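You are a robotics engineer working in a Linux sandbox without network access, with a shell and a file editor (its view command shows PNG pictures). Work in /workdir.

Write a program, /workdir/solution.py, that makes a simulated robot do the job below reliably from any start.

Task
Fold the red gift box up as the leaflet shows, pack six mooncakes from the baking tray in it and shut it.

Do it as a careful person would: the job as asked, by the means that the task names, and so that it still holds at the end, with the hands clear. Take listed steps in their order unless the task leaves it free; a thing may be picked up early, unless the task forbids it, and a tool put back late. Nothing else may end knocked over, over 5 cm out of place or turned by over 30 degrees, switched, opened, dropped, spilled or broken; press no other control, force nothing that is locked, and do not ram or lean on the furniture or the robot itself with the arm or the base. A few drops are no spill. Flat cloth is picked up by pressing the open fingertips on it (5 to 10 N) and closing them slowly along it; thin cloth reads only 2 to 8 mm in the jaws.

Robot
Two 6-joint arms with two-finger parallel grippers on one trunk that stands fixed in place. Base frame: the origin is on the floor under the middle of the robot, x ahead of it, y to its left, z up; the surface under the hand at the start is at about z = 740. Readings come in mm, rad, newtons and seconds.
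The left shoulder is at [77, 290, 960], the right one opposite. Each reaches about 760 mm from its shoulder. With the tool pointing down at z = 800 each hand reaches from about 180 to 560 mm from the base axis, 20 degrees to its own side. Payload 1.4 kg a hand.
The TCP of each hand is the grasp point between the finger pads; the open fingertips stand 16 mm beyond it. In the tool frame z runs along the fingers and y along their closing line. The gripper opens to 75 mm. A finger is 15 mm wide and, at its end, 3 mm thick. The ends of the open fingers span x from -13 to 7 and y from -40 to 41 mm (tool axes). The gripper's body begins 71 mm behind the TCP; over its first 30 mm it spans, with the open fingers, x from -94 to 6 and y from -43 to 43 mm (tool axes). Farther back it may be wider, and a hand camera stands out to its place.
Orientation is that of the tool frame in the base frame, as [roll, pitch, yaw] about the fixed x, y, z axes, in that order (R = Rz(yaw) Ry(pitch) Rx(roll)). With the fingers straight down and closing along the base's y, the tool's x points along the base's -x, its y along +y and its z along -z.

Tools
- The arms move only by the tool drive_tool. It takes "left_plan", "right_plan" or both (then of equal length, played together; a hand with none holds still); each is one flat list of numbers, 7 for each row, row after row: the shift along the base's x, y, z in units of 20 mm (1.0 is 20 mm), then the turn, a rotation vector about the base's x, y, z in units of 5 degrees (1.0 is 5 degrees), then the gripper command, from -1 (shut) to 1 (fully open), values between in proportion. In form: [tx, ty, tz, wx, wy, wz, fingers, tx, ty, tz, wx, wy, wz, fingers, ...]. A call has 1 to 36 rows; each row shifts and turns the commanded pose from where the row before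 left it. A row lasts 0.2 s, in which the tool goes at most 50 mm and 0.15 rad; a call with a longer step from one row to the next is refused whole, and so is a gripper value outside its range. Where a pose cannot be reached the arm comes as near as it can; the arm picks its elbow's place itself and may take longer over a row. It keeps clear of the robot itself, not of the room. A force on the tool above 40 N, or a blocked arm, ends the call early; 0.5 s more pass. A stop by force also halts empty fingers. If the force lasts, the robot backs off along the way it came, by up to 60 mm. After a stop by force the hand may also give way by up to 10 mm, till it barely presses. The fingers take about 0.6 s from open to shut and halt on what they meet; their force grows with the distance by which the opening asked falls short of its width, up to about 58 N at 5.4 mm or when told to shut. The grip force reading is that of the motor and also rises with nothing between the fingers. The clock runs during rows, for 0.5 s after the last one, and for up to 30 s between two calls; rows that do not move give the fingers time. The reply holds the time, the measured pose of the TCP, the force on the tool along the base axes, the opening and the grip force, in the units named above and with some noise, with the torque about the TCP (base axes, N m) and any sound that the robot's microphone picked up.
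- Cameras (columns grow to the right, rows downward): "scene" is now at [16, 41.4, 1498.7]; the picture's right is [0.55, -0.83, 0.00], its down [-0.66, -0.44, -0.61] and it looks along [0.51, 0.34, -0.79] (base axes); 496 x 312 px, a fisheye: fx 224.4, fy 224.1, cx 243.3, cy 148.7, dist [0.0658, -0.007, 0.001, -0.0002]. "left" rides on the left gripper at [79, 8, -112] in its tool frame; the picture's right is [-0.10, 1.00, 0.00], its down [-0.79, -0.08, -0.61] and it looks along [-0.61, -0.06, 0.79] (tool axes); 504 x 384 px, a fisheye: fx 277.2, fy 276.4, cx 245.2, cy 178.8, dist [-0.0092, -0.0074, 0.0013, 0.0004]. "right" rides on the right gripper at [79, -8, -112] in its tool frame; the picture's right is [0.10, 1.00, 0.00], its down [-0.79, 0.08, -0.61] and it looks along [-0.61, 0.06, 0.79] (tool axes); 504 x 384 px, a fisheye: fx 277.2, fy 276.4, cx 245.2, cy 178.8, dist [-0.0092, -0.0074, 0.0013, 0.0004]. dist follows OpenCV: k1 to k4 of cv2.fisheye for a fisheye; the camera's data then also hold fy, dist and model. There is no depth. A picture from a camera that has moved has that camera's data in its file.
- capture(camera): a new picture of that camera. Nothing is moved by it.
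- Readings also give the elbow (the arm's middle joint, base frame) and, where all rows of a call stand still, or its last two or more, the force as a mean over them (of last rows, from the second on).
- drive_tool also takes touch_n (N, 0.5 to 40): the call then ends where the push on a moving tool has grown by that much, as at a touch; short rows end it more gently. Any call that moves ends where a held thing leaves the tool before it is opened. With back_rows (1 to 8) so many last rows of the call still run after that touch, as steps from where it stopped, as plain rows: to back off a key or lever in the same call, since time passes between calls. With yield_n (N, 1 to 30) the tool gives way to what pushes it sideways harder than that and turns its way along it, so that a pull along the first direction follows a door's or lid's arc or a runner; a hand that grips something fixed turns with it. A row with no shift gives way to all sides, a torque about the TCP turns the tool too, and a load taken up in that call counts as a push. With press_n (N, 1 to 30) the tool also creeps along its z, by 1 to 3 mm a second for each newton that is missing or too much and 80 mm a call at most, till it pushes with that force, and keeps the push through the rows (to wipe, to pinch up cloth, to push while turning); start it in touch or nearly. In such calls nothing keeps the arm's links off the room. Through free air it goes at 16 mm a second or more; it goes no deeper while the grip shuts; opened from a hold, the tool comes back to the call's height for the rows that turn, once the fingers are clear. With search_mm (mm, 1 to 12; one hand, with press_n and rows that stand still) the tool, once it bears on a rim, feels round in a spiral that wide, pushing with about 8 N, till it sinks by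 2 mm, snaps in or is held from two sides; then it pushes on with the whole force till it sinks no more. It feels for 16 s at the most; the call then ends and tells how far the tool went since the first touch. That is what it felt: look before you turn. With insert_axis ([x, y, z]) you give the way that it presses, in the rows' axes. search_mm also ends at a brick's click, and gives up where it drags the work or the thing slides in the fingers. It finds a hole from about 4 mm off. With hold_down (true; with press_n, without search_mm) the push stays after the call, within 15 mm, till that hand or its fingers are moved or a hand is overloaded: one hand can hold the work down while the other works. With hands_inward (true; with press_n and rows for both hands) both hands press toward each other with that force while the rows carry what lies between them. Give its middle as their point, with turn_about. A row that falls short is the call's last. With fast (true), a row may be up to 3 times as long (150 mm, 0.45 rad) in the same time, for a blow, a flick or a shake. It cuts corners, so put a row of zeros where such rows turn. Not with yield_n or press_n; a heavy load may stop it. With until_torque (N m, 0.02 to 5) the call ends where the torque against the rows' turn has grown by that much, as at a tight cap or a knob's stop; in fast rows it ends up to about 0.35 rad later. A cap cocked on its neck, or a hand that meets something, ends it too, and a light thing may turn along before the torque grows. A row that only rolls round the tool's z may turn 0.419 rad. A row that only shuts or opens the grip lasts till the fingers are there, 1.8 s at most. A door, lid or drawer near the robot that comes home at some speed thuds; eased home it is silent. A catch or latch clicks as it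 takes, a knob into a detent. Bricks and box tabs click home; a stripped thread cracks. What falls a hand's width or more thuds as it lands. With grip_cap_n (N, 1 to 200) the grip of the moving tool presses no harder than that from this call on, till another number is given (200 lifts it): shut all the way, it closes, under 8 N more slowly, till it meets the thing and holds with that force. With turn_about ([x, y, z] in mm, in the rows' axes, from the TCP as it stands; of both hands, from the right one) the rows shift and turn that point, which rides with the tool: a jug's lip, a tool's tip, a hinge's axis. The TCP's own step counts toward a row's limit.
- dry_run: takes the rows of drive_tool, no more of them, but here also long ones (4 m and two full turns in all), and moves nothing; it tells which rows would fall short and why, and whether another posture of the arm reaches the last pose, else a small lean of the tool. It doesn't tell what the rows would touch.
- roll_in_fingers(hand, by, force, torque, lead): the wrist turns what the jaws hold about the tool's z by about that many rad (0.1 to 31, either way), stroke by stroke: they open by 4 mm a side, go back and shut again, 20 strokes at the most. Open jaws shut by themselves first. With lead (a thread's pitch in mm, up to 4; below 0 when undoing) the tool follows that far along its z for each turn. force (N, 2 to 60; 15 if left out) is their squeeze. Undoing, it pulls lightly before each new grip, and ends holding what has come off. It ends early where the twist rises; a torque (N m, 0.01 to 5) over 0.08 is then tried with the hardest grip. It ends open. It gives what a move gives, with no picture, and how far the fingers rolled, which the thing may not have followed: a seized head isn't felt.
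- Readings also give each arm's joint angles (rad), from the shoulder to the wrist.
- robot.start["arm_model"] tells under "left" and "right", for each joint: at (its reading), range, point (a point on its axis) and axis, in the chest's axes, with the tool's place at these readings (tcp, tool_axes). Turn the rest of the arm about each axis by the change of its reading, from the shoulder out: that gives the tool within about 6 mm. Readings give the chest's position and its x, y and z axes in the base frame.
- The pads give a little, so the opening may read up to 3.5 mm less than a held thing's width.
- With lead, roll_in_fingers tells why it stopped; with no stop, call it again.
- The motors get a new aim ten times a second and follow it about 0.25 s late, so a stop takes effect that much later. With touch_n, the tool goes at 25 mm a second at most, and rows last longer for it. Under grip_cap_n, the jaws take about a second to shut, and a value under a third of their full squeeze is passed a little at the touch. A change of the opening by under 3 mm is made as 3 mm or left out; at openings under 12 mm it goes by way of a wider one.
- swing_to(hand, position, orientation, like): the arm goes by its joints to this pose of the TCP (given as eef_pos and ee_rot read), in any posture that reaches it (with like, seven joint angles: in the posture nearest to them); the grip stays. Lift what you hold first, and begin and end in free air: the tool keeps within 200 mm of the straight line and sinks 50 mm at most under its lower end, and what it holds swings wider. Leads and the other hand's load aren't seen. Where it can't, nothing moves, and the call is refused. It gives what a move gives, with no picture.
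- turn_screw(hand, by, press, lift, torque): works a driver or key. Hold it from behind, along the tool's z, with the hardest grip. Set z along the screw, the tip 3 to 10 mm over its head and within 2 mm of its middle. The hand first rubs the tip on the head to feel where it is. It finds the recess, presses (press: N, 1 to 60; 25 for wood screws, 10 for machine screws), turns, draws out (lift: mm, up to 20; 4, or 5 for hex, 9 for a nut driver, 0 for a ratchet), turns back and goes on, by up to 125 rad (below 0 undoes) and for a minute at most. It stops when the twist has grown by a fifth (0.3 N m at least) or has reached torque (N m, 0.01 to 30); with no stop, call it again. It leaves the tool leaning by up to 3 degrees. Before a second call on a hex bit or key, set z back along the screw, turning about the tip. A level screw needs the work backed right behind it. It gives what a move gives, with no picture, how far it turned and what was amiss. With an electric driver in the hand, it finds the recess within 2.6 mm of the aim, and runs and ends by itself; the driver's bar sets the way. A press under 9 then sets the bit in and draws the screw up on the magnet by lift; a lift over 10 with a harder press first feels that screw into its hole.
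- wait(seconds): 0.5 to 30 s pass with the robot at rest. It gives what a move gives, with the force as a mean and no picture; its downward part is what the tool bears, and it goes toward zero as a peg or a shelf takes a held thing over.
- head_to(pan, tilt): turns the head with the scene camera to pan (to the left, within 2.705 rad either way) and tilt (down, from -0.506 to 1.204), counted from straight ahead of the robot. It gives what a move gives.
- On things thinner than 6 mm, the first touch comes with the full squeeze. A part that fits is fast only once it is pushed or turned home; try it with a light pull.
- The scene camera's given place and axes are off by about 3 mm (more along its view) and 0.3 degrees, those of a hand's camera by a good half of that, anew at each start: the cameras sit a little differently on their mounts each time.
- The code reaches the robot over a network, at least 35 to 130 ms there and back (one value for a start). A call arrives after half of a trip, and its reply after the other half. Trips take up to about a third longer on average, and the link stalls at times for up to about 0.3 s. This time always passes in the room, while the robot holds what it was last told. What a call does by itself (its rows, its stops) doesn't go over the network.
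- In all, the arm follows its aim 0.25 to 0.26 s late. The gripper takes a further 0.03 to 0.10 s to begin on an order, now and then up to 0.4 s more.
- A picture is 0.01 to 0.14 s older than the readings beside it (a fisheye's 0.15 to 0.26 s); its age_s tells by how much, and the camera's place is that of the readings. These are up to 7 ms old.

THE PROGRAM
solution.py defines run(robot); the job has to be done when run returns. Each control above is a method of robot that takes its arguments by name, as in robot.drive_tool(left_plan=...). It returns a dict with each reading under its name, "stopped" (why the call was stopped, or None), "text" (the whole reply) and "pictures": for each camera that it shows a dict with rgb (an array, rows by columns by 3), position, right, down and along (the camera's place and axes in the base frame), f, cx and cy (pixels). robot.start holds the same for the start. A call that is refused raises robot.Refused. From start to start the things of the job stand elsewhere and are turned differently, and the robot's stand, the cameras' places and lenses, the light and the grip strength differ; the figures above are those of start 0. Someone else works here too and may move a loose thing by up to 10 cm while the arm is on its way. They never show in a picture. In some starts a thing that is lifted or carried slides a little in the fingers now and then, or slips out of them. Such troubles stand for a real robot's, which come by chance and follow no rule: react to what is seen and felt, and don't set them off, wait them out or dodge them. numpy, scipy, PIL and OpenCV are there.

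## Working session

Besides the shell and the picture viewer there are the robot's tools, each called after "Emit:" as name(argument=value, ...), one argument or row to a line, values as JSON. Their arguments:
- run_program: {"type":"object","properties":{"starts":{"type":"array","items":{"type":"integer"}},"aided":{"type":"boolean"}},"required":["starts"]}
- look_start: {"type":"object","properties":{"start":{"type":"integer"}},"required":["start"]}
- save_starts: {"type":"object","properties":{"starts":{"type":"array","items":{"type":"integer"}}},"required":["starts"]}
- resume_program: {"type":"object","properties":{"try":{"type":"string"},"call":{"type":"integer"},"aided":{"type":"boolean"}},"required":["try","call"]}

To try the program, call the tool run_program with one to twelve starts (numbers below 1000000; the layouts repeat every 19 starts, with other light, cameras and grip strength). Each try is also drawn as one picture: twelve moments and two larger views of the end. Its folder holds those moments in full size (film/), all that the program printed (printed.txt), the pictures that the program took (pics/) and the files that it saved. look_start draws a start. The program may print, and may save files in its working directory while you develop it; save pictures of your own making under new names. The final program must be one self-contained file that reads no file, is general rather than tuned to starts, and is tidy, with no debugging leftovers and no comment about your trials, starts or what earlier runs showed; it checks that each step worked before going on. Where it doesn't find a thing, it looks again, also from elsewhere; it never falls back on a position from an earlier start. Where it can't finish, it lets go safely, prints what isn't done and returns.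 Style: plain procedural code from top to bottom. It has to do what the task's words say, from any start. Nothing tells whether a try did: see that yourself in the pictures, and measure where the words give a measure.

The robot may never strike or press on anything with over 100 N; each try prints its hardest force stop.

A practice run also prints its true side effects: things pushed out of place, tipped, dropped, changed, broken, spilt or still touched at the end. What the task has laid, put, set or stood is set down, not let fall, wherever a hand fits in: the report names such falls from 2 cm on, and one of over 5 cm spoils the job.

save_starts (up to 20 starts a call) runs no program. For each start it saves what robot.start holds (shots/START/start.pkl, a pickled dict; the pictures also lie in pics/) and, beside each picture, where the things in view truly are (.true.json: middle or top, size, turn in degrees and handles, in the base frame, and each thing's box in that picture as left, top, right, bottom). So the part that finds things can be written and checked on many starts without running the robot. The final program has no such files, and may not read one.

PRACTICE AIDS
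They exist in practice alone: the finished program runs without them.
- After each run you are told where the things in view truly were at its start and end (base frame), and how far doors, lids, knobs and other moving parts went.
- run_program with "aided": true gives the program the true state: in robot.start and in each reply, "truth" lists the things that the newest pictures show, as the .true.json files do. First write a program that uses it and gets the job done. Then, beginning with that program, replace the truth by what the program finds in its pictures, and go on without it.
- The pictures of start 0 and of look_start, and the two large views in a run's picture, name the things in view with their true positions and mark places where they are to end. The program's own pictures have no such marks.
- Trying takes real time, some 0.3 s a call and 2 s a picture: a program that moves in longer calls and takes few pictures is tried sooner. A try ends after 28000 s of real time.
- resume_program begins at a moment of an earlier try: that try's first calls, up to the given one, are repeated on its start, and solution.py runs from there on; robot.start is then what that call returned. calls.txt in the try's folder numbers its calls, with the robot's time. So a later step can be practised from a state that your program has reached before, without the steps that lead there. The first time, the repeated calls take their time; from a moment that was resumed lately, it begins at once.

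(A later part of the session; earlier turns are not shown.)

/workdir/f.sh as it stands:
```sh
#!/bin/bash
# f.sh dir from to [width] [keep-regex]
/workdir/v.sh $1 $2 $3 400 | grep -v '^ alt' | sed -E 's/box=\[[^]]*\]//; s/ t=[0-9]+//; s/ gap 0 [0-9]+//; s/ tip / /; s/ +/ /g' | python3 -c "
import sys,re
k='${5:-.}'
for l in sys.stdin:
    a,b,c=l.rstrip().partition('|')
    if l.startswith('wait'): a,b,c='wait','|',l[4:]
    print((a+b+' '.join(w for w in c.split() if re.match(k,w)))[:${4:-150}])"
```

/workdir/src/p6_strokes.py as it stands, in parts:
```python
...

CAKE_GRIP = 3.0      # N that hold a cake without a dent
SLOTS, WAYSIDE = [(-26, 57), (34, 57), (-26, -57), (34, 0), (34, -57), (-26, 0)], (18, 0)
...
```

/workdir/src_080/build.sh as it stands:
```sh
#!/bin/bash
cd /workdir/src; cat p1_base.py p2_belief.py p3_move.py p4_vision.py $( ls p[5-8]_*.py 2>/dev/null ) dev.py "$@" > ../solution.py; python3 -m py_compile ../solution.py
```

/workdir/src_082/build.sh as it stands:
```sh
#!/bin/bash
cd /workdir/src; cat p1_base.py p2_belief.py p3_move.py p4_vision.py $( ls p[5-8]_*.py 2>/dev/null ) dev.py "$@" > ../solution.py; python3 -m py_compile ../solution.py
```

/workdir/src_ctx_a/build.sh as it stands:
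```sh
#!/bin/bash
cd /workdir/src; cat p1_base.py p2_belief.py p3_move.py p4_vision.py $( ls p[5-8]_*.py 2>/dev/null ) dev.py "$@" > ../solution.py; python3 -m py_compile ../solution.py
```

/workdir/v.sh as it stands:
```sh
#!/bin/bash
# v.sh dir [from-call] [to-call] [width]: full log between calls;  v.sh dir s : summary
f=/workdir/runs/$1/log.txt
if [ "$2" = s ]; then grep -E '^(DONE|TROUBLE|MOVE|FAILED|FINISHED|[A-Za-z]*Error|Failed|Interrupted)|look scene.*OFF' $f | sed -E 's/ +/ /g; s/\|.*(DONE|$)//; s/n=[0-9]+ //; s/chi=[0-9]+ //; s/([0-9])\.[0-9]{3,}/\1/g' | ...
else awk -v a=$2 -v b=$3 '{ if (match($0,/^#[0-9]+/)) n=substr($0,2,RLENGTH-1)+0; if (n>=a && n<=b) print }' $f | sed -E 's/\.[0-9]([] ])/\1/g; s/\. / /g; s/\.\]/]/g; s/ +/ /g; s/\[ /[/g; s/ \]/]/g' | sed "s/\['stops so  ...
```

```bash
cd /workdir; ./s.sh 088_start9; grep "in box" runs/088_start9/log.txt | tr '\n' ' ' | tr -s ' '; grep -o "gap 4[0-9.]* [0-9.]*" runs/088_start9/log.txt | uniq | tr '\n' ' '; ./f.sh 088_start9 700 800 140 '(lid|back|flap)=' | tail -32
```

```text
#0 pm2 | rs=92 
#592 pm3 | rw=103 
#618 pm4 |  
#642 pm5 |  
#662 pm6 |  
#690 pm6 |  
#707 sl | flap=85 lid=95 back=88 
FINISHED
 in box [23.9 58.9] in box [-17.2 55.5] in box [23.5 58.4] in box [-26.4 -56. ] in box [28.6 0.4] in box [24.4 58.5] in box [-23.8 -56.6] in box [ 37.2 -64.1] in box [ 37.1 -65.2] in box [31.9 -2.2] in box [-23.5 -59.5] in box [-26. -9.3] in box [-24.7 -59.3] in box [ 36. -64.2] in box [-26.1 58.7] in box [33.2 -0.1] in box [-27.3 2. ] gap 47.4 2.5 gap 47.4 3.2 gap 47.4 2.5 gap 47.4 2.4 gap 45.5 7.1 gap 45.5 7.0 gap 45.5 6.9 gap 45.9 6.1 gap 45.9 6.4 gap 47.0 2.1 gap 47.0 2.2 gap 47.0 2.1 gap 47.0 1.6 gap 47.4 2.7 gap 47.4 2.5 gap 47.4 2.7 gap 47.4 2.8 gap 46.2 5.9 gap 46.2 5.5 gap 46.2 5.6 gap 46.2 5.7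 gap 46.2 6.3 gap 46.2 5.8 gap 45.9 5.7 gap 45.9 4.9 gap 45.9 5.2 #716 l [43 61 207] e [1 -0 -0] [90, 4, 61] F [4 -1 1] |flap=53 lid=8 back=89
#717 l [5 61 193] e [1 0 -1] [90, 19, 61] F [3 -0 2] |flap=56 lid=21 back=90
#718 l [-28 60 172] e [2 1 -0] [90, 34, 61] F [-0 0 2] |flap=56 lid=36
#719 r [-16 3 232] e [-2 -2 -1] [] F [-4 -1 -0] gap 31 0 |flap=56 lid=36
#720 look right n=190 ok=0.97 chi=1 mis=-40 box [381 150 38] err [-2 3 1] |flap=56 lid=36
#722 r [-16 5 195] e [-2 -0 1] [90, 34, 61] F [0 -0 1] gap 31 0 |flap=56 lid=36
#723 r [-32 5 164] e [-10 0 -7] [90, 38, 61] F [2 -0 1] gap 31 0 |flap=64 lid=39
#724 l [-29 59 222] e [0 -0 -0] [] F [-2 1 -1] |flap=64 lid=39
#725 l [81 266 244] e [1 -0 0] [] F [0 -1 -0] gap 75 0 |flap=64 lid=40
#726 r [-47 5 142] e [-10 -0 -12] [90, 46, 61] F [5 0 0] gap 31 0 |flap=66 lid=48
#727 r [-56 5 129] e [-7 0 -5] [90, 55, 61] F [3 0 1] gap 31 0 |flap=62 lid=54
#728 r [-63 5 112] e [-6 -0 -0] [90, 63, 61] F [-2 -1 3] gap 31 0 |flap=56 lid=65
#729 l [117 6 83] e [1 -0 3] [] F [0 0 0] gap 59 0 |flap=55 back=86 lid=66
#730 look left n=115 ok=0.97 chi=1 mis=63 box [382 151 38] err [-1 4 1] OFF flap=61/55 |flap=55 back=86 lid=66
#732 l [90 6 7] e [6 -0 2] [90, 63, 61] F [0 -1 22] gap 59 0 |back=88 flap=56 lid=65
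#733 r [-52 2 87] e [-8 -3 -13] [90, 64, 108] F [-8 -0 1] gap 31 1 |back=88 flap=87 lid=72
#734 r [-48 2 92] e [-9 -5 -15] [90, 64, 108] F [-4 -1 0] gap 31 1 |back=88 flap=93 lid=70
#735 r [-46 3 95] e [-10 -6 -14] [90, 64, 108] F [-7 -1 2] gap 31 2 |back=88 flap=96 lid=68
#736 r [-46 3 84] e [-11 -7 -15] [90, 68, 118] F [-10 -1 2] gap 31 2 |back=88 flap=106 lid=72
#737 r [-44 2 85] e [-8 -8 -14] [90, 68, 118] F [-7 -1 1] gap 31 1 |back=88 flap=110 lid=72
#738 r [-44 4 81] e [-5 -7 -6] [90, 73, 118] F [-4 -1 3] gap 31 1 |back=88 flap=112 lid=74
#739 r [-45 4 73] e [-1 -8 -2] [90, 78, 116] F [-5 -2 5] gap 31 2 |back=88 flap=114 lid=78
#740 r [-81 -0 39] e [-8 -6 -6] [90, 90, 92] F [-1 -1 10] gap 31 1 |back=88 flap=85 lid=95
wait|back=88 flap=85 lid=95
#742 r [-80 5 90] e [-1 0 -3] [90, 90, 92] F [1 -0 -1] gap 31 0 |back=88 flap=85 lid=95
#743 l [113 7 76] e [-2 0 -3] [] F [-2 1 -1] gap 59 0 |back=88 flap=85 lid=95
#744 r [-358 -316 243] e [-3 3 -0] [] F [1 0 -1] gap 75 0 |back=88 lid=95
#745 l [79 266 244] e [-0 -0 0] [] F [1 -1 0] gap 75 0 |lid=95 back=88 flap=85
#746 look scene n=381 ok=1.00 chi=5 mis=6589 box [380 145 37] err [-0 2 -0] OFF flap=92/85 rs=97/92 |lid=95 back=88 flap=85
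DONE shutting the lid call 746 t 1613 |lid=95 flap=85 back=88
DONE pressing the lid down call 746 t 1613 |lid=95 flap=85 back=88
FINISHED
```

View /workdir/runs/088_start9/film.png

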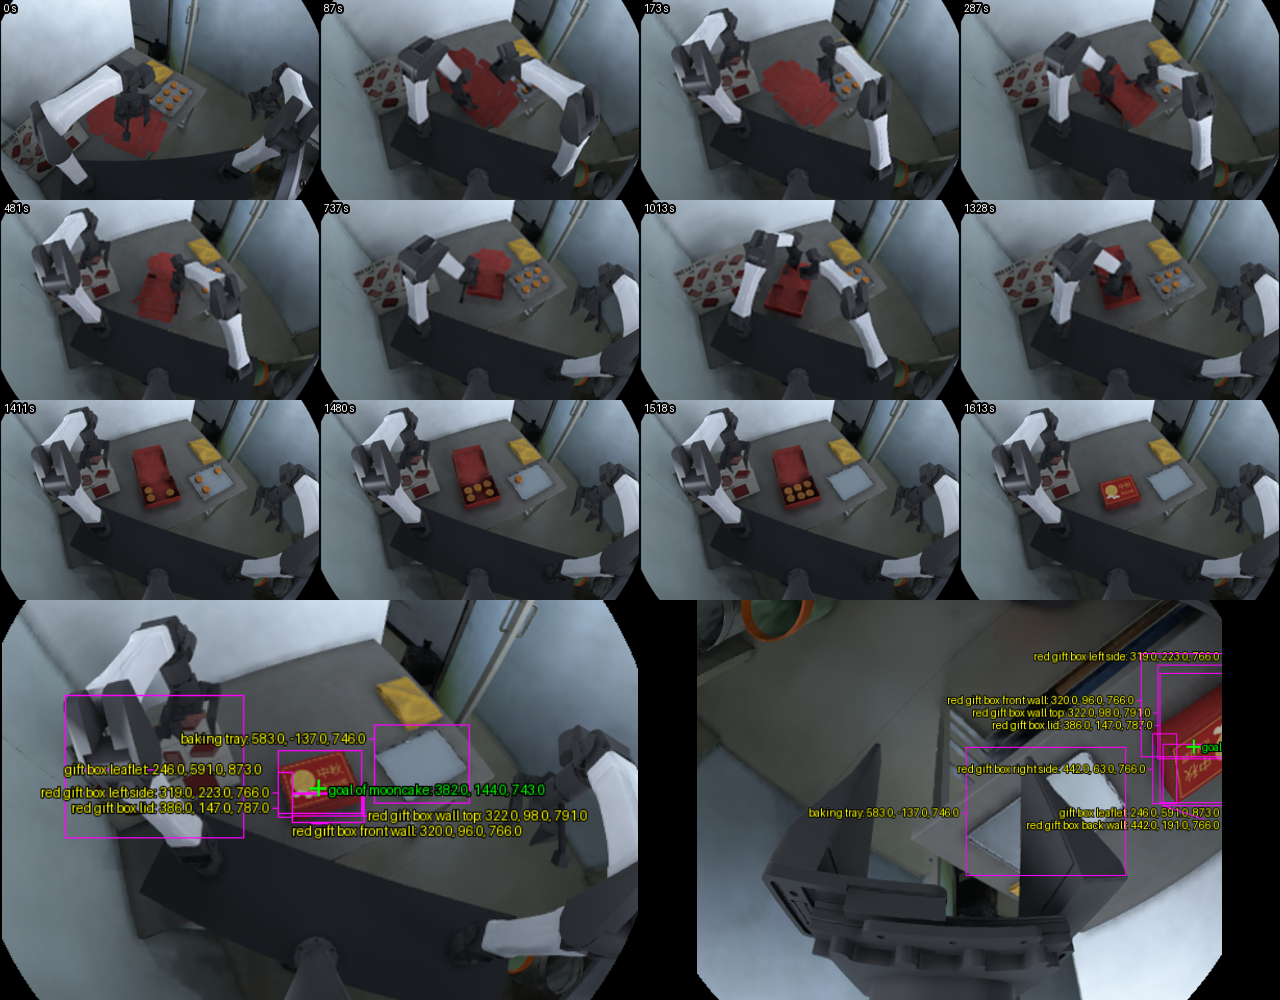

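```bash
cd /workdir/src; sed -i 's/^CAKE_GRIP = 3.0 /CAKE_GRIP = 2.0 /' p6_strokes.py; ./build.sh; cp -r /workdir/src /workdir/src_089
```

```text
(no output)
```

Emit:
run_program(
  starts=[19,20,23,24,25,27,29,30,31,32],
  aided=true,
)

```text
start 19: the program ran to its end; ended at 1394 s after 634 calls; force stops 0; side effects: none; picture: runs/089_start19/film.png
truly, at the start (base frame, mm): red gift box middle [405.0, 160.0, 741.0], turned -85.0 degrees; mooncake middle [405.0, -167.0, 756.0], turned 140.0 degrees; red gift box inside top [407.0, 160.0, 743.0], turned -85.0 degrees; mooncake middle [325.0, -166.0, 756.0], turned 106.0 degrees; mooncake middle [327.0, -86.0, 756.0], turned 89.0 degrees; mooncake middle [407.0, -87.0, 756.0], turned 123.0 degrees; mooncake middle [485.0, -169.0, 756.0], turned 174.0 degrees; mooncake middle [487.0, -89.0, 756.0], turned 157.0 degrees; baking tray middle [406.0, -127.0, 746.0], turned -91.0 degrees; red gift box inner wall middle [249.0, 145.0, 741.0], turned to -0.0 degrees (shut 90.0, open 0.0); red gift box wall top middle [277.0, 148.0, 741.0], turned to -0.0 degrees (shut 90.0, open 0.0); red gift box right front ear middle [315.0, 25.0, 741.0], turned to -0.0 degrees (shut 90.0, open 0.0); red gift box front wall middle [304.0, 150.0, 741.0], turned to -0.0 degrees (shut 90.0, open 0.0); red gift box right side middle [417.0, 34.0, 741.0], turned to 0.0 degrees (shut 90.0, open 0.0); red gift box left front ear middle [291.0, 276.0, 741.0], turned to -0.0 degrees (shut 90.0, open 0.0); yellow t-shirt middle [616.0, -312.0, 752.0], its own corners (two of the hem, then the upper outer ends) [[491.0, -241.0, 742.0], [504.0, -238.0, 752.0], [592.0, -322.0, 756.0], [597.0, -338.0, 745.0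]], the middle of its top edge [518.0, -383.0, 749.0], 25% lying open
truly, at the end (base frame, mm): red gift box left lid wing middle [327.0, 227.0, 775.0], turned to 100.4 degrees (shut 90.0, open 0.0); red gift box left side middle [319.0, 231.0, 766.0], turned to 89.9 degrees (shut 90.0, open 0.0); baking tray middle [406.0, -127.0, 746.0], turned -91.0 degrees; red gift box lid middle [387.0, 155.0, 794.0], turned to 90.2 degrees (shut 90.0, open 0.0); red gift box back wall middle [443.0, 198.0, 766.0], turned to 87.3 degrees (shut 90.0, open 0.0); red gift box wall top middle [323.0, 106.0, 791.0], turned to 86.7 degrees (shut 90.0, open 0.0); red gift box lid flap middle [329.0, 111.0, 776.0], turned to 89.0 degrees (shut 90.0, open 0.0); red gift box front wall middle [320.0, 104.0, 766.0], turned to 89.4 degrees (shut 90.0, open 0.0); yellow t-shirt middle [616.0, -312.0, 752.0], its own corners (two of the hem, then the upper outer ends) [[491.0, -241.0, 742.0], [504.0, -238.0, 752.0], [592.0, -322.0, 756.0], [597.0, -338.0, 745.0]], the middle of its top edge [518.0, -383.0, 749.0], 25% lying open; red gift box right lid wing middle [441.0, 78.0, 775.0], turned to 100.9 degrees (shut 90.0, open 0.0); red gift box right side middle [443.0, 70.0, 766.0], turned to 90.1 degrees (shut 90.0, open 0.0)
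truly, parts that move: red gift box inner wall turns from 90 (shut) to 0 (open) degrees: -0 at the start, -0 to 108.8 on the way, 92.5 at the end; red gift box wall top turns from 90 (shut) to 0 (open) degrees: -0 at the start, -0 to 98.4 on the way, 86.7 at the end; red gift box right front ear turns from 90 (shut) to 0 (open) degrees: -0 at the start, -40.2 to 139.9 on the way, 89.6 at the end; red gift box front wall turns from 90 (shut) to 0 (open) degrees: -0 at the start, -0 to 90.7 on the way, 89.4 at the end; red gift box right side turns from 90 (shut) to 0 (open) degrees: 0 at the start, 0 to 149.6 on the way, 90.1 at the end; red gift box left front ear turns from 90 (shut) to 0 (open) degrees: -0 at the start, -26.2 to 149.4 on the way, 89.6 at the end; red gift box left side turns from 90 (shut) to 0 (open) degrees: 0 at the start, 0 to 145.5 on the way, 89.9 at the end; red gift box left back ear turns from 90 (shut) to 0 (open) degrees: 0 at the start, -26.1 to 152 on the way, 89.4 at the end
Broken off while folding the right back ear in: a stroke was cut short.

start 20: the program ran to its end; ended at 1573 s after 748 calls; force stops 1, the hardest at 40 N; side effects: none; picture: runs/089_start20/film.png
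truly, at the start (base frame, mm): red gift box middle [365.0, 271.0, 741.0], turned -74.0 degrees; mooncake middle [495.0, -54.0, 756.0], turned -115.0 degrees; red gift box inside top [366.0, 272.0, 743.0], turned -74.0 degrees; mooncake middle [454.0, 15.0, 756.0], turned -81.0 degrees; mooncake middle [523.0, 56.0, 756.0], turned -64.0 degrees; mooncake middle [564.0, -13.0, 756.0], turned -98.0 degrees; mooncake middle [605.0, -82.0, 756.0], turned -132.0 degrees; mooncake middle [536.0, -122.0, 756.0], turned -149.0 degrees; red gift box front wall middle [267.0, 244.0, 741.0], turned to -0.0 degrees (shut 90.0, open 0.0); red gift box wall top middle [240.0, 236.0, 741.0], turned to -0.0 degrees (shut 90.0, open 0.0); red gift box right side middle [399.0, 150.0, 741.0], turned to 0.0 degrees (shut 90.0, open 0.0); red gift box inner wall middle [214.0, 229.0, 741.0], turned to -0.0 degrees (shut 90.0, open 0.0); red gift box right front ear middle [300.0, 122.0, 741.0], turned to -0.0 degrees (shut 90.0, open 0.0); red gift box back wall middle [462.0, 299.0, 741.0], turned to -0.0 degrees (shut 90.0, open 0.0); red gift box left side middle [330.0, 393.0, 741.0], turned to 0.0 degrees (shut 90.0, open 0.0); red gift box left front ear middle [232.0, 365.0, 741.0], turned to -0.0 degrees (shut 90.0, open 0.0)
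truly, at the end (base frame, mm): red gift box inside top [337.0, 149.0, 743.0], turned -54.0 degrees; red gift box left lid wing middle [283.0, 227.0, 769.0], turned to 98.8 degrees (shut 90.0, open 0.0); red gift box left side middle [275.0, 230.0, 766.0], turned to 90.4 degrees (shut 90.0, open 0.0); red gift box back wall middle [398.0, 194.0, 766.0], turned to 87.6 degrees (shut 90.0, open 0.0); red gift box lid middle [341.0, 152.0, 787.0], turned to 95.0 degrees (shut 90.0, open 0.0); red gift box wall top middle [276.0, 104.0, 791.0], turned to 85.5 degrees (shut 90.0, open 0.0); red gift box lid flap middle [283.0, 109.0, 764.0], turned to 84.6 degrees (shut 90.0, open 0.0); red gift box inner wall middle [279.0, 107.0, 767.0], turned to 93.7 degrees (shut 90.0, open 0.0); red gift box front wall middle [273.0, 102.0, 766.0], turned to 89.4 degrees (shut 90.0, open 0.0); gift box leaflet middle [300.0, 760.0, 873.0], turned -31.0 degrees; red gift box right lid wing middle [395.0, 76.0, 769.0], turned to 100.1 degrees (shut 90.0, open 0.0); red gift box right side middle [396.0, 66.0, 766.0], turned to 89.9 degrees (shut 90.0, open 0.0)
truly, parts that move: red gift box front wall turns from 90 (shut) to 0 (open) degrees: -0 at the start, -0 to 90.6 on the way, 89.4 at the end; red gift box wall top turns from 90 (shut) to 0 (open) degrees: -0 at the start, -0.7 to 98 on the way, 85.5 at the end; red gift box right side turns from 90 (shut) to 0 (open) degrees: 0 at the start, -0.1 to 146.6 on the way, 89.9 at the end; red gift box inner wall turns from 90 (shut) to 0 (open) degrees: -0 at the start, -0.8 to 108.8 on the way, 93.7 at the end; red gift box right front ear turns from 90 (shut) to 0 (open) degrees: -0 at the start, -27.9 to 144.9 on the way, 89.6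 at the end; red gift box back wall turns from 90 (shut) to 0 (open) degrees: -0 at the start, -1.3 to 90.5 on the way, 87.6 at the end; red gift box left side turns from 90 (shut) to 0 (open) degrees: 0 at the start, 0 to 154.9 on the way, 90.4 at the end; red gift box left front ear turns from 90 (shut) to 0 (open) degrees: -0 at the start, -59.7 to 144.5 on the way, 89.6 at the end
Broken off while folding the left wing: a stroke was cut short.
Broken off while folding the right wing: a stroke was cut short.

start 23: the program ran to its end; ended at 1353 s after 676 calls; force stops 2, the hardest at 42 N; side effects: none; picture: runs/089_start23/film.png
truly, at the start (base frame, mm): red gift box middle [414.0, 167.0, 741.0], turned -107.0 degrees; mooncake middle [509.0, -165.0, 756.0], turned 176.0 degrees; red gift box inside top [416.0, 166.0, 743.0], turned -107.0 degrees; mooncake middle [508.0, -85.0, 756.0], turned 159.0 degrees; mooncake middle [429.0, -166.0, 756.0], turned 142.0 degrees; mooncake middle [428.0, -86.0, 756.0], turned 125.0 degrees; mooncake middle [349.0, -167.0, 756.0], turned 108.0 degrees; mooncake middle [348.0, -87.0, 756.0], turned 91.0 degrees; red gift box right front ear middle [279.0, 77.0, 741.0], turned to -0.0 degrees (shut 90.0, open 0.0); red gift box front wall middle [317.0, 197.0, 741.0], turned to -0.0 degrees (shut 90.0, open 0.0); red gift box wall top middle [291.0, 205.0, 741.0], turned to -0.0 degrees (shut 90.0, open 0.0); red gift box inner wall middle [264.0, 213.0, 741.0], turned to -0.0 degrees (shut 90.0, open 0.0); red gift box right side middle [377.0, 46.0, 741.0], turned to 0.0 degrees (shut 90.0, open 0.0); baking tray middle [429.0, -126.0, 746.0], turned -89.0 degrees; red gift box left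 front ear middle [353.0, 317.0, 741.0], turned to -0.0 degrees (shut 90.0, open 0.0); red gift box right back ear middle [473.0, 17.0, 741.0], turned to 0.0 degrees (shut 90.0, open 0.0)
truly, at the end (base frame, mm): red gift box middle [470.0, 183.0, 742.0], turned -92.0 degrees; mooncake middle [506.0, -168.0, 756.0], turned 175.0 degrees; red gift box inside top [472.0, 183.0, 743.0], turned -92.0 degrees; mooncake middle [505.0, -88.0, 756.0], turned 158.0 degrees; mooncake middle [426.0, -169.0, 756.0], turned 141.0 degrees; mooncake middle [425.0, -89.0, 756.0], turned 124.0 degrees; mooncake middle [346.0, -169.0, 756.0], turned 107.0 degrees; mooncake middle [345.0, -89.0, 756.0], turned 90.0 degrees; red gift box left front ear middle [400.0, 257.0, 766.0], turned to 92.2 degrees (shut 90.0, open 0.0); red gift box left side middle [473.0, 284.0, 766.0], turned to 90.2 degrees (shut 90.0, open 0.0); red gift box wall top middle [346.0, 186.0, 754.0], turned to 88.9 degrees (shut 90.0, open 0.0); red gift box inner wall middle [371.0, 185.0, 759.0], turned to 76.2 degrees (shut 90.0, open 0.0); baking tray middle [425.0, -129.0, 746.0], turned -90.0 degrees; red gift box front wall middle [369.0, 185.0, 746.0], turned to 11.1 degrees (shut 90.0, open 0.0); red gift box left back ear middle [548.0, 255.0, 766.0], turned to 83.6 degrees (shut 90.0, open 0.0); yellow t-shirt middle [616.0, -312.0, 752.0], its own corners (two of the hem, then the upper outer ends) [[491.0, -241.0, 742.0], [504.0, -238.0, 752.0], [592.0, -322.0, 756.0], [597.0, -338.0, 745.0]], the middle of its top edge [518.0, -383.0, 749.0], 25% lying open
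truly, parts that move: red gift box right front ear turns from 90 (shut) to 0 (open) degrees: -0 at the start, -30.6 to 139 on the way, 87.9 at the end; red gift box front wall turns from 90 (shut) to 0 (open) degrees: -0 at the start, -0.1 to 90.9 on the way, 11.1 at the end; red gift box wall top turns from 90 (shut) to 0 (open) degrees: -0 at the start, -0 to 98.8 on the way, 88.9 at the end; red gift box inner wall turns from 90 (shut) to 0 (open) degrees: -0 at the start, -0 to 86.9 on the way, 76.2 at the end; red gift box right side turns from 90 (shut) to 0 (open) degrees: 0 at the start, 0 to 147.3 on the way, 59.7 at the end; red gift box left front ear turns from 90 (shut) to 0 (open) degrees: -0 at the start, -62.3 to 149.7 on the way, 92.2 at the end; red gift box right back ear turns from 90 (shut) to 0 (open) degrees: 0 at the start, -14.2 to 153.8 on the way, 86.6 at the end; red gift box left side turns from 90 (shut) to 0 (open) degrees: 0 at the start, 0 to 155.8 on the way, 90.2 at the end
Broken off while rolling the front wall over the ears: a stroke was cut short.
Broken off while rolling the front wall over the ears: a stroke was cut short.
Broken off while rolling the front wall over the ears: a stroke was cut short.
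Broken off while rolling the front wall over the ears: a stroke was cut short.
Broken off while rolling the front wall over the ears: a stroke was cut short.
Broken off while rolling the front wall over the ears: a panel has moved.

start 24: the program ran to its end; ended at 1326 s after 624 calls; force stops 0; side effects: none; picture: runs/089_start24/film.png
truly, at the start (base frame, mm): red gift box middle [460.0, 163.0, 741.0], turned -63.0 degrees; mooncake middle [364.0, -188.0, 756.0], turned 105.0 degrees; red gift box inside top [461.0, 164.0, 743.0], turned -63.0 degrees; mooncake middle [366.0, -109.0, 756.0], turned 88.0 degrees; mooncake middle [526.0, -113.0, 756.0], turned 156.0 degrees; mooncake middle [446.0, -111.0, 756.0], turned 122.0 degrees; mooncake middle [444.0, -191.0, 756.0], turned 139.0 degrees; mooncake middle [524.0, -193.0, 756.0], turned 173.0 degrees; red gift box inner wall middle [320.0, 93.0, 741.0], turned to -0.0 degrees (shut 90.0, open 0.0); red gift box wall top middle [344.0, 106.0, 741.0], turned to -0.0 degrees (shut 90.0, open 0.0); red gift box front wall middle [369.0, 118.0, 741.0], turned to -0.0 degrees (shut 90.0, open 0.0); red gift box left front ear middle [312.0, 230.0, 741.0], turned to -0.0 degrees (shut 90.0, open 0.0); red gift box right front ear middle [425.0, 5.0, 741.0], turned to -0.0 degrees (shut 90.0, open 0.0); red gift box left side middle [403.0, 276.0, 741.0], turned to 0.0 degrees (shut 90.0, open 0.0); red gift box right side middle [516.0, 51.0, 741.0], turned to 0.0 degrees (shut 90.0, open 0.0); red gift box back wall middle [550.0, 209.0, 741.0], turned to -0.0 degrees (shut 90.0, open 0.0)
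truly, at the end (base frame, mm): red gift box inside top [359.0, 139.0, 743.0], turned -54.0 degrees; red gift box left side middle [298.0, 220.0, 766.0], turned to 91.1 degrees (shut 90.0, open 0.0); red gift box left lid wing middle [307.0, 217.0, 769.0], turned to 100.7 degrees (shut 90.0, open 0.0); baking tray middle [445.0, -151.0, 746.0], turned -92.0 degrees; red gift box lid middle [363.0, 142.0, 787.0], turned to 95.0 degrees (shut 90.0, open 0.0); red gift box back wall middle [420.0, 183.0, 766.0], turned to 87.6 degrees (shut 90.0, open 0.0); red gift box wall top middle [297.0, 95.0, 791.0], turned to 90.1 degrees (shut 90.0, open 0.0); red gift box lid flap middle [304.0, 100.0, 764.0], turned to 84.7 degrees (shut 90.0, open 0.0); red gift box front wall middle [295.0, 93.0, 766.0], turned to 89.4 degrees (shut 90.0, open 0.0); red gift box right lid wing middle [416.0, 65.0, 769.0], turned to 100.8 degrees (shut 90.0, open 0.0); yellow t-shirt middle [666.0, -362.0, 752.0], its own corners (two of the hem, then the upper outer ends) [[541.0, -291.0, 742.0], [554.0, -288.0, 752.0], [642.0, -372.0, 756.0], [647.0, -388.0, 745.0]], the middle of its top edge [568.0, -433.0, 749.0], 25% lying open; red gift box right side middle [416.0, 55.0, 766.0], turned to 90.0 degrees (shut 90.0, open 0.0)
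truly, parts that move: red gift box inner wall turns from 90 (shut) to 0 (open) degrees: -0 at the start, -0 to 108.4 on the way, 89.1 at the end; red gift box wall top turns from 90 (shut) to 0 (open) degrees: -0 at the start, -0 to 97.8 on the way, 90.1 at the end; red gift box front wall turns from 90 (shut) to 0 (open) degrees: -0 at the start, -0 to 90.8 on the way, 89.4 at the end; red gift box left front ear turns from 90 (shut) to 0 (open) degrees: -0 at the start, -60 to 146.8 on the way, 89.6 at the end; red gift box right front ear turns from 90 (shut) to 0 (open) degrees: -0 at the start, -27.9 to 142.1 on the way, 89.6 at the end; red gift box left side turns from 90 (shut) to 0 (open) degrees: 0 at the start, 0 to 155 on the way, 91.1 at the end; red gift box right side turns from 90 (shut) to 0 (open) degrees: 0 at the start, 0 to 146.6 on the way, 90 at the end; red gift box back wall turns from 90 (shut) to 0 (open) degrees: -0 at the start, -1.4 to 90.5 on the way, 87.6 at the end

start 25: the program ran to its end; ended at 1725 s after 755 calls; force stops 0; side effects: none; picture: runs/089_start25/film.png
truly, at the start (base frame, mm): red gift box middle [407.0, 161.0, 741.0], turned -97.0 degrees; mooncake middle [508.0, -79.0, 756.0], turned 159.0 degrees; red gift box inside top [409.0, 161.0, 743.0], turned -97.0 degrees; mooncake middle [509.0, -159.0, 756.0], turned 176.0 degrees; mooncake middle [428.0, -81.0, 756.0], turned 125.0 degrees; mooncake middle [349.0, -162.0, 756.0], turned 108.0 degrees; mooncake middle [429.0, -161.0, 756.0], turned 142.0 degrees; mooncake middle [348.0, -82.0, 756.0], turned 91.0 degrees; red gift box right front ear middle [291.0, 48.0, 741.0], turned to -0.0 degrees (shut 90.0, open 0.0);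 red gift box wall top middle [279.0, 176.0, 741.0], turned to -0.0 degrees (shut 90.0, open 0.0); red gift box inner wall middle [252.0, 179.0, 741.0], turned to -0.0 degrees (shut 90.0, open 0.0); red gift box front wall middle [307.0, 173.0, 741.0], turned to -0.0 degrees (shut 90.0, open 0.0); red gift box right side middle [393.0, 36.0, 741.0], turned to 0.0 degrees (shut 90.0, open 0.0); baking tray middle [428.0, -121.0, 746.0], turned -89.0 degrees; red gift box left front ear middle [320.0, 298.0, 741.0], turned to -0.0 degrees (shut 90.0, open 0.0); red gift box right back ear middle [493.0, 24.0, 741.0], turned to 0.0 degrees (shut 90.0, open 0.0)
truly, at the end (base frame, mm): red gift box middle [388.0, 141.0, 741.0], turned -52.0 degrees; mooncake middle [330.0, 170.0, 755.0], turned -158.0 degrees; red gift box inside top [390.0, 142.0, 743.0], turned -52.0 degrees; mooncake middle [378.0, 209.0, 755.0], turned -112.0 degrees; mooncake middle [402.0, 82.0, 755.0], turned 152.0 degrees; mooncake middle [412.0, 165.0, 755.0], turned 149.0 degrees; mooncake middle [445.0, 111.0, 755.0], turned 133.0 degrees; mooncake middle [368.0, 127.0, 755.0], turned 164.0 degrees; red gift box left lid wing middle [421.0, 285.0, 848.0], turned to 101.4 degrees (shut 90.0, open 0.0); red gift box lid flap middle [495.0, 224.0, 928.0], turned to 43.1 degrees (shut 90.0, open 0.0); red gift box left side middle [326.0, 221.0, 766.0], turned to 91.0 degrees (shut 90.0, open 0.0); red gift box left back ear middle [402.0, 245.0, 765.0], turned to 87.1 degrees (shut 90.0, open 0.0); red gift box lid middle [491.0, 222.0, 841.0], turned to 40.8 degrees (shut 90.0, open 0.0); red gift box left front ear middle [286.0, 153.0, 766.0], turned to 89.6 degrees (shut 90.0, open 0.0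); baking tray middle [427.0, -126.0, 746.0], turned -90.0 degrees; red gift box back wall middle [464.0, 201.0, 756.0], turned to 37.2 degrees (shut 90.0, open 0.0)
truly, parts that move: red gift box right front ear turns from 90 (shut) to 0 (open) degrees: -0 at the start, -33.4 to 141 on the way, 89.6 at the end; red gift box wall top turns from 90 (shut) to 0 (open) degrees: -0 at the start, -0 to 97.9 on the way, 88.3 at the end; red gift box inner wall turns from 90 (shut) to 0 (open) degrees: -0 at the start, -0 to 110.3 on the way, 90.8 at the end; red gift box front wall turns from 90 (shut) to 0 (open) degrees: -0 at the start, -0 to 90.8 on the way, 89.4 at the end; red gift box right side turns from 90 (shut) to 0 (open) degrees: 0 at the start, 0 to 147.9 on the way, 89.1 at the end; red gift box left front ear turns from 90 (shut) to 0 (open) degrees: -0 at the start, -49.5 to 150.5 on the way, 89.6 at the end; red gift box right back ear turns from 90 (shut) to 0 (open) degrees: 0 at the start, -33.3 to 143.9 on the way, 87.8 at the end; red gift box left side turns from 90 (shut) to 0 (open) degrees: 0 at the start, 0 to 151.9 on the way, 91 at the end
Broken off while folding the flap: a stroke was cut short.
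Broken off while shutting the lid: a panel has moved.
Broken off while shutting the lid: a panel has moved.
Broken off while shutting the lid: a panel has moved.
Broken off while shutting the lid: a panel has moved.
Broken off while shutting the lid: a panel has moved.
Broken off while shutting the lid: a panel has moved.
Broken off while shutting the lid: the box has moved.
Broken off while shutting the lid: a panel has moved.
Broken off while shutting the lid: a panel has moved.
Broken off while shutting the lid: a panel has moved.
Broken off while shutting the lid: a panel has moved.

start 27: the program ran to its end; ended at 308 s after 128 calls; force stops 0; side effects: none; picture: runs/089_start27/film.png
truly, at the start (base frame, mm): red gift box middle [344.0, 203.0, 741.0], turned -60.0 degrees; mooncake middle [429.0, -20.0, 756.0], turned 57.0 degrees; red gift box inside top [345.0, 204.0, 743.0], turned -60.0 degrees; mooncake middle [490.0, 32.0, 756.0], turned 40.0 degrees; mooncake middle [542.0, -29.0, 756.0], turned 74.0 degrees; mooncake middle [533.0, -142.0, 756.0], turned 125.0 degrees; mooncake middle [481.0, -81.0, 756.0], turned 91.0 degrees; mooncake middle [594.0, -90.0, 756.0], turned 108.0 degrees; red gift box right side middle [407.0, 94.0, 741.0], turned to 0.0 degrees (shut 90.0, open 0.0); red gift box front wall middle [256.0, 153.0, 741.0], turned to -0.0 degrees (shut 90.0, open 0.0); red gift box back wall middle [432.0, 254.0, 741.0], turned to -0.0 degrees (shut 90.0, open 0.0); red gift box wall top middle [232.0, 139.0, 741.0], turned to -0.0 degrees (shut 90.0, open 0.0); red gift box right front ear middle [317.0, 43.0, 741.0], turned to -0.0 degrees (shut 90.0, open 0.0); red gift box right back ear middle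 [494.0, 144.0, 741.0], turned to 0.0 degrees (shut 90.0, open 0.0); red gift box inner wall middle [208.0, 126.0, 741.0], turned to -0.0 degrees (shut 90.0, open 0.0); red gift box left side middle [281.0, 313.0, 741.0], turned to 0.0 degrees (shut 90.0, open 0.0)
truly, at the end (base frame, mm): red gift box middle [342.0, 206.0, 742.0], turned -61.0 degrees; mooncake middle [429.0, -20.0, 756.0], turned 57.0 degrees; red gift box inside top [344.0, 207.0, 743.0], turned -61.0 degrees; mooncake middle [490.0, 32.0, 756.0], turned 40.0 degrees; mooncake middle [542.0, -29.0, 756.0], turned 74.0 degrees; mooncake middle [533.0, -142.0, 756.0], turned 125.0 degrees; mooncake middle [481.0, -81.0, 756.0], turned 91.0 degrees; mooncake middle [594.0, -90.0, 756.0], turned 108.0 degrees; red gift box left side middle [281.0, 316.0, 748.0], turned to 16.1 degrees (shut 90.0, open 0.0); red gift box left back ear middle [369.0, 365.0, 748.0], turned to -1.0 degrees (shut 90.0, open 0.0); gift box leaflet middle [225.0, 648.0, 873.0], turned -42.0 degrees; red gift box left front ear middle [192.0, 266.0, 748.0], turned to -1.0 degrees (shut 90.0, open 0.0); red gift box left lid wing middle [461.0, 405.0, 742.0], turned to 0.8 degrees (shut 90.0, open 0.0); red gift box back wall middle [431.0, 255.0, 742.0], turned to 0.0 degrees (shut 90.0, open 0.0); red gift box lid middle [515.0, 302.0, 741.0], turned to -0.0 degrees (shut 90.0, open 0.0); red gift box front wall middle [254.0, 157.0, 742.0], turned to 0.9 degrees (shut 90.0, open 0.0)
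truly, parts that move: red gift box right side turns from 90 (shut) to 0 (open) degrees: 0 at the start, 0 to 6.3 on the way, 0.7 at the end; red gift box front wall turns from 90 (shut) to 0 (open) degrees: -0 at the start, -0 to 3 on the way, 0.9 at the end; red gift box back wall turns from 90 (shut) to 0 (open) degrees: -0 at the start, -0 to 11.1 on the way, 0 at the end; red gift box wall top turns from 90 (shut) to 0 (open) degrees: -0 at the start, -1.2 to -0 on the way, -1 at the end; red gift box right front ear turns from 90 (shut) to 0 (open) degrees: -0 at the start, -0 to 1.2 on the way, 1.2 at the end; red gift box right back ear turns from 90 (shut) to 0 (open) degrees: 0 at the start, 0 to 1.3 on the way, 1.3 at the end; red gift box inner wall turns from 90 (shut) to 0 (open) degrees: -0 at the start, -0.7 to -0 on the way, -0.7 at the end; red gift box left side turns from 90 (shut) to 0 (open) degrees: 0 at the start, 0 to 37.2 on the way, 16.1 at the end

start 29: the program ran to its end; ended at 1393 s after 672 calls; force stops 0; side effects: none; picture: runs/089_start29/film.png
truly, at the start (base frame, mm): red gift box middle [348.0, 223.0, 741.0], turned -72.0 degrees; mooncake middle [584.0, 12.0, 756.0], turned -59.0 degrees; red gift box inside top [350.0, 223.0, 743.0], turned -72.0 degrees; mooncake middle [612.0, -165.0, 756.0], turned -144.0 degrees; mooncake middle [677.0, -118.0, 756.0], turned -127.0 degrees; mooncake middle [630.0, -53.0, 756.0], turned -93.0 degrees; mooncake middle [565.0, -100.0, 756.0], turned -110.0 degrees; mooncake middle [519.0, -35.0, 756.0], turned -76.0 degrees; red gift box right side middle [388.0, 103.0, 741.0], turned to 0.0 degrees (shut 90.0, open 0.0); red gift box front wall middle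 [252.0, 191.0, 741.0], turned to -0.0 degrees (shut 90.0, open 0.0); red gift box back wall middle [444.0, 254.0, 741.0], turned to -0.0 degrees (shut 90.0, open 0.0); red gift box wall top middle [226.0, 182.0, 741.0], turned to -0.0 degrees (shut 90.0, open 0.0); red gift box right front ear middle [290.0, 71.0, 741.0], turned to -0.0 degrees (shut 90.0, open 0.0); red gift box right back ear middle [483.0, 134.0, 741.0], turned to 0.0 degrees (shut 90.0, open 0.0); red gift box inner wall middle [200.0, 174.0, 741.0], turned to -0.0 degrees (shut 90.0, open 0.0); red gift box left side middle [309.0, 343.0, 741.0], turned to 0.0 degrees (shut 90.0, open 0.0)
truly, at the end (base frame, mm): red gift box left lid wing middle [333.0, 225.0, 774.0], turned to 103.2 degrees (shut 90.0, open 0.0); red gift box left side middle [325.0, 230.0, 766.0], turned to 90.3 degrees (shut 90.0, open 0.0); gift box leaflet middle [318.0, 655.0, 873.0], turned -56.0 degrees; red gift box lid middle [391.0, 152.0, 792.0], turned to 91.1 degrees (shut 90.0, open 0.0); red gift box back wall middle [447.0, 194.0, 766.0], turned to 87.4 degrees (shut 90.0, open 0.0); red gift box wall top middle [326.0, 104.0, 791.0], turned to 87.9 degrees (shut 90.0, open 0.0); red gift box lid flap middle [333.0, 109.0, 774.0], turned to 88.3 degrees (shut 90.0, open 0.0); red gift box front wall middle [323.0, 102.0, 766.0], turned to 89.4 degrees (shut 90.0, open 0.0); red gift box right lid wing middle [443.0, 75.0, 774.0], turned to 101.8 degrees (shut 90.0, open 0.0); red gift box right side middle [446.0, 66.0, 766.0], turned to 89.1 degrees (shut 90.0, open 0.0)
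truly, parts that move: red gift box right side turns from 90 (shut) to 0 (open) degrees: 0 at the start, 0 to 148 on the way, 89.1 at the end; red gift box front wall turns from 90 (shut) to 0 (open) degrees: -0 at the start, -0 to 90.6 on the way, 89.4 at the end; red gift box back wall turns from 90 (shut) to 0 (open) degrees: -0 at the start, -4.4 to 90.5 on the way, 87.4 at the end; red gift box wall top turns from 90 (shut) to 0 (open) degrees: -0 at the start, -0 to 97.4 on the way, 87.9 at the end; red gift box right front ear turns from 90 (shut) to 0 (open) degrees: -0 at the start, -33.7 to 143.4 on the way, 89.6 at the end; red gift box right back ear turns from 90 (shut) to 0 (open) degrees: 0 at the start, -33.6 to 153.7 on the way, 89.4 at the end; red gift box inner wall turns from 90 (shut) to 0 (open) degrees: -0 at the start, -0 to 110.2 on the way, 91.2 at the end; red gift box left side turns from 90 (shut) to 0 (open) degrees: 0 at the start, 0 to 158.8 on the way, 90.3 at the end

start 30: the program ran to its end; ended at 1140 s after 457 calls; force stops 0; side effects: none; picture: runs/089_start30/film.png
truly, at the start (base frame, mm): red gift box middle [423.0, 166.0, 741.0], turned -74.0 degrees; mooncake middle [540.0, -126.0, 756.0], turned 161.0 degrees; red gift box inside top [424.0, 167.0, 743.0], turned -74.0 degrees; mooncake middle [460.0, -131.0, 756.0], turned 127.0 degrees; mooncake middle [380.0, -136.0, 756.0], turned 93.0 degrees; mooncake middle [385.0, -215.0, 756.0], turned 110.0 degrees; mooncake middle [545.0, -206.0, 756.0], turned 178.0 degrees; mooncake middle [465.0, -211.0, 756.0], turned 144.0 degrees; red gift box inner wall middle [272.0, 124.0, 741.0], turned to -0.0 degrees (shut 90.0, open 0.0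); red gift box wall top middle [298.0, 131.0, 741.0], turned to -0.0 degrees (shut 90.0, open 0.0); red gift box front wall middle [325.0, 139.0, 741.0], turned to -0.0 degrees (shut 90.0, open 0.0); red gift box right front ear middle [358.0, 17.0, 741.0], turned to -0.0 degrees (shut 90.0, open 0.0); red gift box right side middle [457.0, 45.0, 741.0], turned to 0.0 degrees (shut 90.0, open 0.0); red gift box left front ear middle [290.0, 260.0, 741.0], turned to -0.0 degrees (shut 90.0, open 0.0); red gift box left side middle [389.0, 288.0, 741.0], turned to 0.0 degrees (shut 90.0, open 0.0); red gift box back wall middle [520.0, 194.0, 741.0], turned to -0.0 degrees (shut 90.0, open 0.0)
truly, at the end (base frame, mm): red gift box middle [401.0, 134.0, 742.0], turned -70.0 degrees; mooncake middle [540.0, -126.0, 756.0], turned 161.0 degrees; red gift box inside top [403.0, 134.0, 743.0], turned -70.0 degrees; mooncake middle [460.0, -131.0, 756.0], turned 127.0 degrees; mooncake middle [380.0, -136.0, 756.0], turned 93.0 degrees; mooncake middle [385.0, -215.0, 756.0], turned 110.0 degrees; mooncake middle [545.0, -206.0, 756.0], turned 178.0 degrees; mooncake middle [465.0, -211.0, 756.0], turned 144.0 degrees; red gift box left side middle [365.0, 231.0, 766.0], turned to 85.8 degrees (shut 90.0, open 0.0); red gift box left front ear middle [307.0, 178.0, 768.0], turned to 89.6 degrees (shut 90.0, open 0.0); red gift box left back ear middle [446.0, 232.0, 768.0], turned to 84.2 degrees (shut 90.0, open 0.0); baking tray middle [463.0, -171.0, 746.0], turned -87.0 degrees; red gift box left lid wing middle [549.0, 312.0, 742.0], turned to 1.2 degrees (shut 90.0, open 0.0); red gift box inner wall middle [307.0, 99.0, 757.0], turned to 95.6 degrees (shut 90.0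, open 0.0); red gift box front wall middle [307.0, 99.0, 746.0], turned to 11.6 degrees (shut 90.0, open 0.0); red gift box wall top middle [284.0, 90.0, 755.0], turned to 74.4 degrees (shut 90.0, open 0.0)
truly, parts that move: red gift box inner wall turns from 90 (shut) to 0 (open) degrees: -0 at the start, -0 to 112.7 on the way, 95.6 at the end; red gift box wall top turns from 90 (shut) to 0 (open) degrees: -0 at the start, -0 to 98 on the way, 74.4 at the end; red gift box front wall turns from 90 (shut) to 0 (open) degrees: -0 at the start, -0.1 to 90.6 on the way, 11.6 at the end; red gift box right front ear turns from 90 (shut) to 0 (open) degrees: -0 at the start, -33.6 to 149.1 on the way, 85.1 at the end; red gift box right side turns from 90 (shut) to 0 (open) degrees: 0 at the start, 0 to 148 on the way, 65.6 at the end; red gift box left front ear turns from 90 (shut) to 0 (open) degrees: -0 at the start, -12.1 to 152.4 on the way, 89.6 at the end; red gift box left side turns from 90 (shut) to 0 (open) degrees: 0 at the start, 0 to 140.4 on the way, 85.8 at the end; red gift box back wall turns from 90 (shut) to 0 (open) degrees: -0 at the start, -8.9 to 11.1 on the way, -0 at the end
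Broken off while folding the right back ear in: a stroke was cut short.
Broken off while folding the right back ear in: a stroke was cut short.
Broken off while rolling the front wall over the ears: a stroke was cut short.
Broken off while rolling the front wall over the ears: no pose of the hands fits.
Broken off while rolling the front wall over the ears: no pose of the hands fits.
Broken off while rolling the front wall over the ears: no pose of the hands fits.
Broken off while rolling the front wall over the ears: no pose of the hands fits.
Broken off while rolling the front wall over the ears: no pose of the hands fits.
Broken off while rolling the front wall over the ears: no pose of the hands fits.

start 31: the program ran to its end; ended at 1409 s after 627 calls; force stops 0; side effects: none; picture: runs/089_start31/film.png
truly, at the start (base frame, mm): red gift box middle [353.0, 246.0, 741.0], turned -50.0 degrees; mooncake middle [661.0, 79.0, 756.0], turned -141.0 degrees; red gift box inside top [354.0, 247.0, 743.0], turned -50.0 degrees; mooncake middle [548.0, 80.0, 756.0], turned 168.0 degrees; mooncake middle [491.0, 24.0, 756.0], turned 134.0 degrees; mooncake middle [547.0, -33.0, 756.0], turned 151.0 degrees; mooncake middle [604.0, 23.0, 756.0], turned -175.0 degrees; mooncake middle [605.0, 136.0, 756.0], turned -158.0 degrees; red gift box front wall middle [276.0, 180.0, 741.0], turned to -0.0 degrees (shut 90.0, open 0.0); red gift box left side middle [271.0, 342.0, 741.0], turned to 0.0 degrees (shut 90.0, open 0.0); red gift box wall top middle [255.0, 162.0, 741.0], turned to -0.0 degrees (shut 90.0, open 0.0); red gift box left front ear middle [193.0, 275.0, 741.0], turned to -0.0 degrees (shut 90.0, open 0.0); red gift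 box inner wall middle [234.0, 144.0, 741.0], turned to -0.0 degrees (shut 90.0, open 0.0); red gift box back wall middle [430.0, 312.0, 741.0], turned to -0.0 degrees (shut 90.0, open 0.0); red gift box left back ear middle [348.0, 407.0, 741.0], turned to 0.0 degrees (shut 90.0, open 0.0); red gift box right side middle [435.0, 150.0, 741.0], turned to 0.0 degrees (shut 90.0, open 0.0)
truly, at the end (base frame, mm): red gift box middle [415.0, 208.0, 742.0], turned -48.0 degrees; mooncake middle [661.0, 77.0, 756.0], turned -141.0 degrees; red gift box inside top [416.0, 209.0, 743.0], turned -48.0 degrees; mooncake middle [548.0, 79.0, 756.0], turned 168.0 degrees; mooncake middle [491.0, 23.0, 756.0], turned 134.0 degrees; mooncake middle [546.0, -35.0, 756.0], turned 151.0 degrees; mooncake middle [604.0, 21.0, 756.0], turned -175.0 degrees; mooncake middle [605.0, 134.0, 756.0], turned -158.0 degrees; red gift box left side middle [346.0, 286.0, 766.0], turned to 84.8 degrees (shut 90.0, open 0.0); red gift box left back ear middle [428.0, 342.0, 767.0], turned to 26.0 degrees (shut 90.0, open 0.0); red gift box left front ear middle [309.0, 214.0, 769.0], turned to 84.6 degrees (shut 90.0, open 0.0); red gift box left lid wing middle [488.0, 428.0, 742.0], turned to 1.3 degrees (shut 90.0, open 0.0); red gift box back wall middle [491.0, 275.0, 742.0], turned to -0.0 degrees (shut 90.0, open 0.0); red gift box inner wall middle [326.0, 129.0, 789.0], turned to 51.9 degrees (shut 90.0, open 0.0); red gift box front wall middle [341.0, 142.0, 751.0], turned to 22.8 degrees (shut 90.0, open 0.0); red gift box wall top middle [322.0, 126.0, 763.0], turned to 30.3 degrees (shut 90.0, open 0.0)
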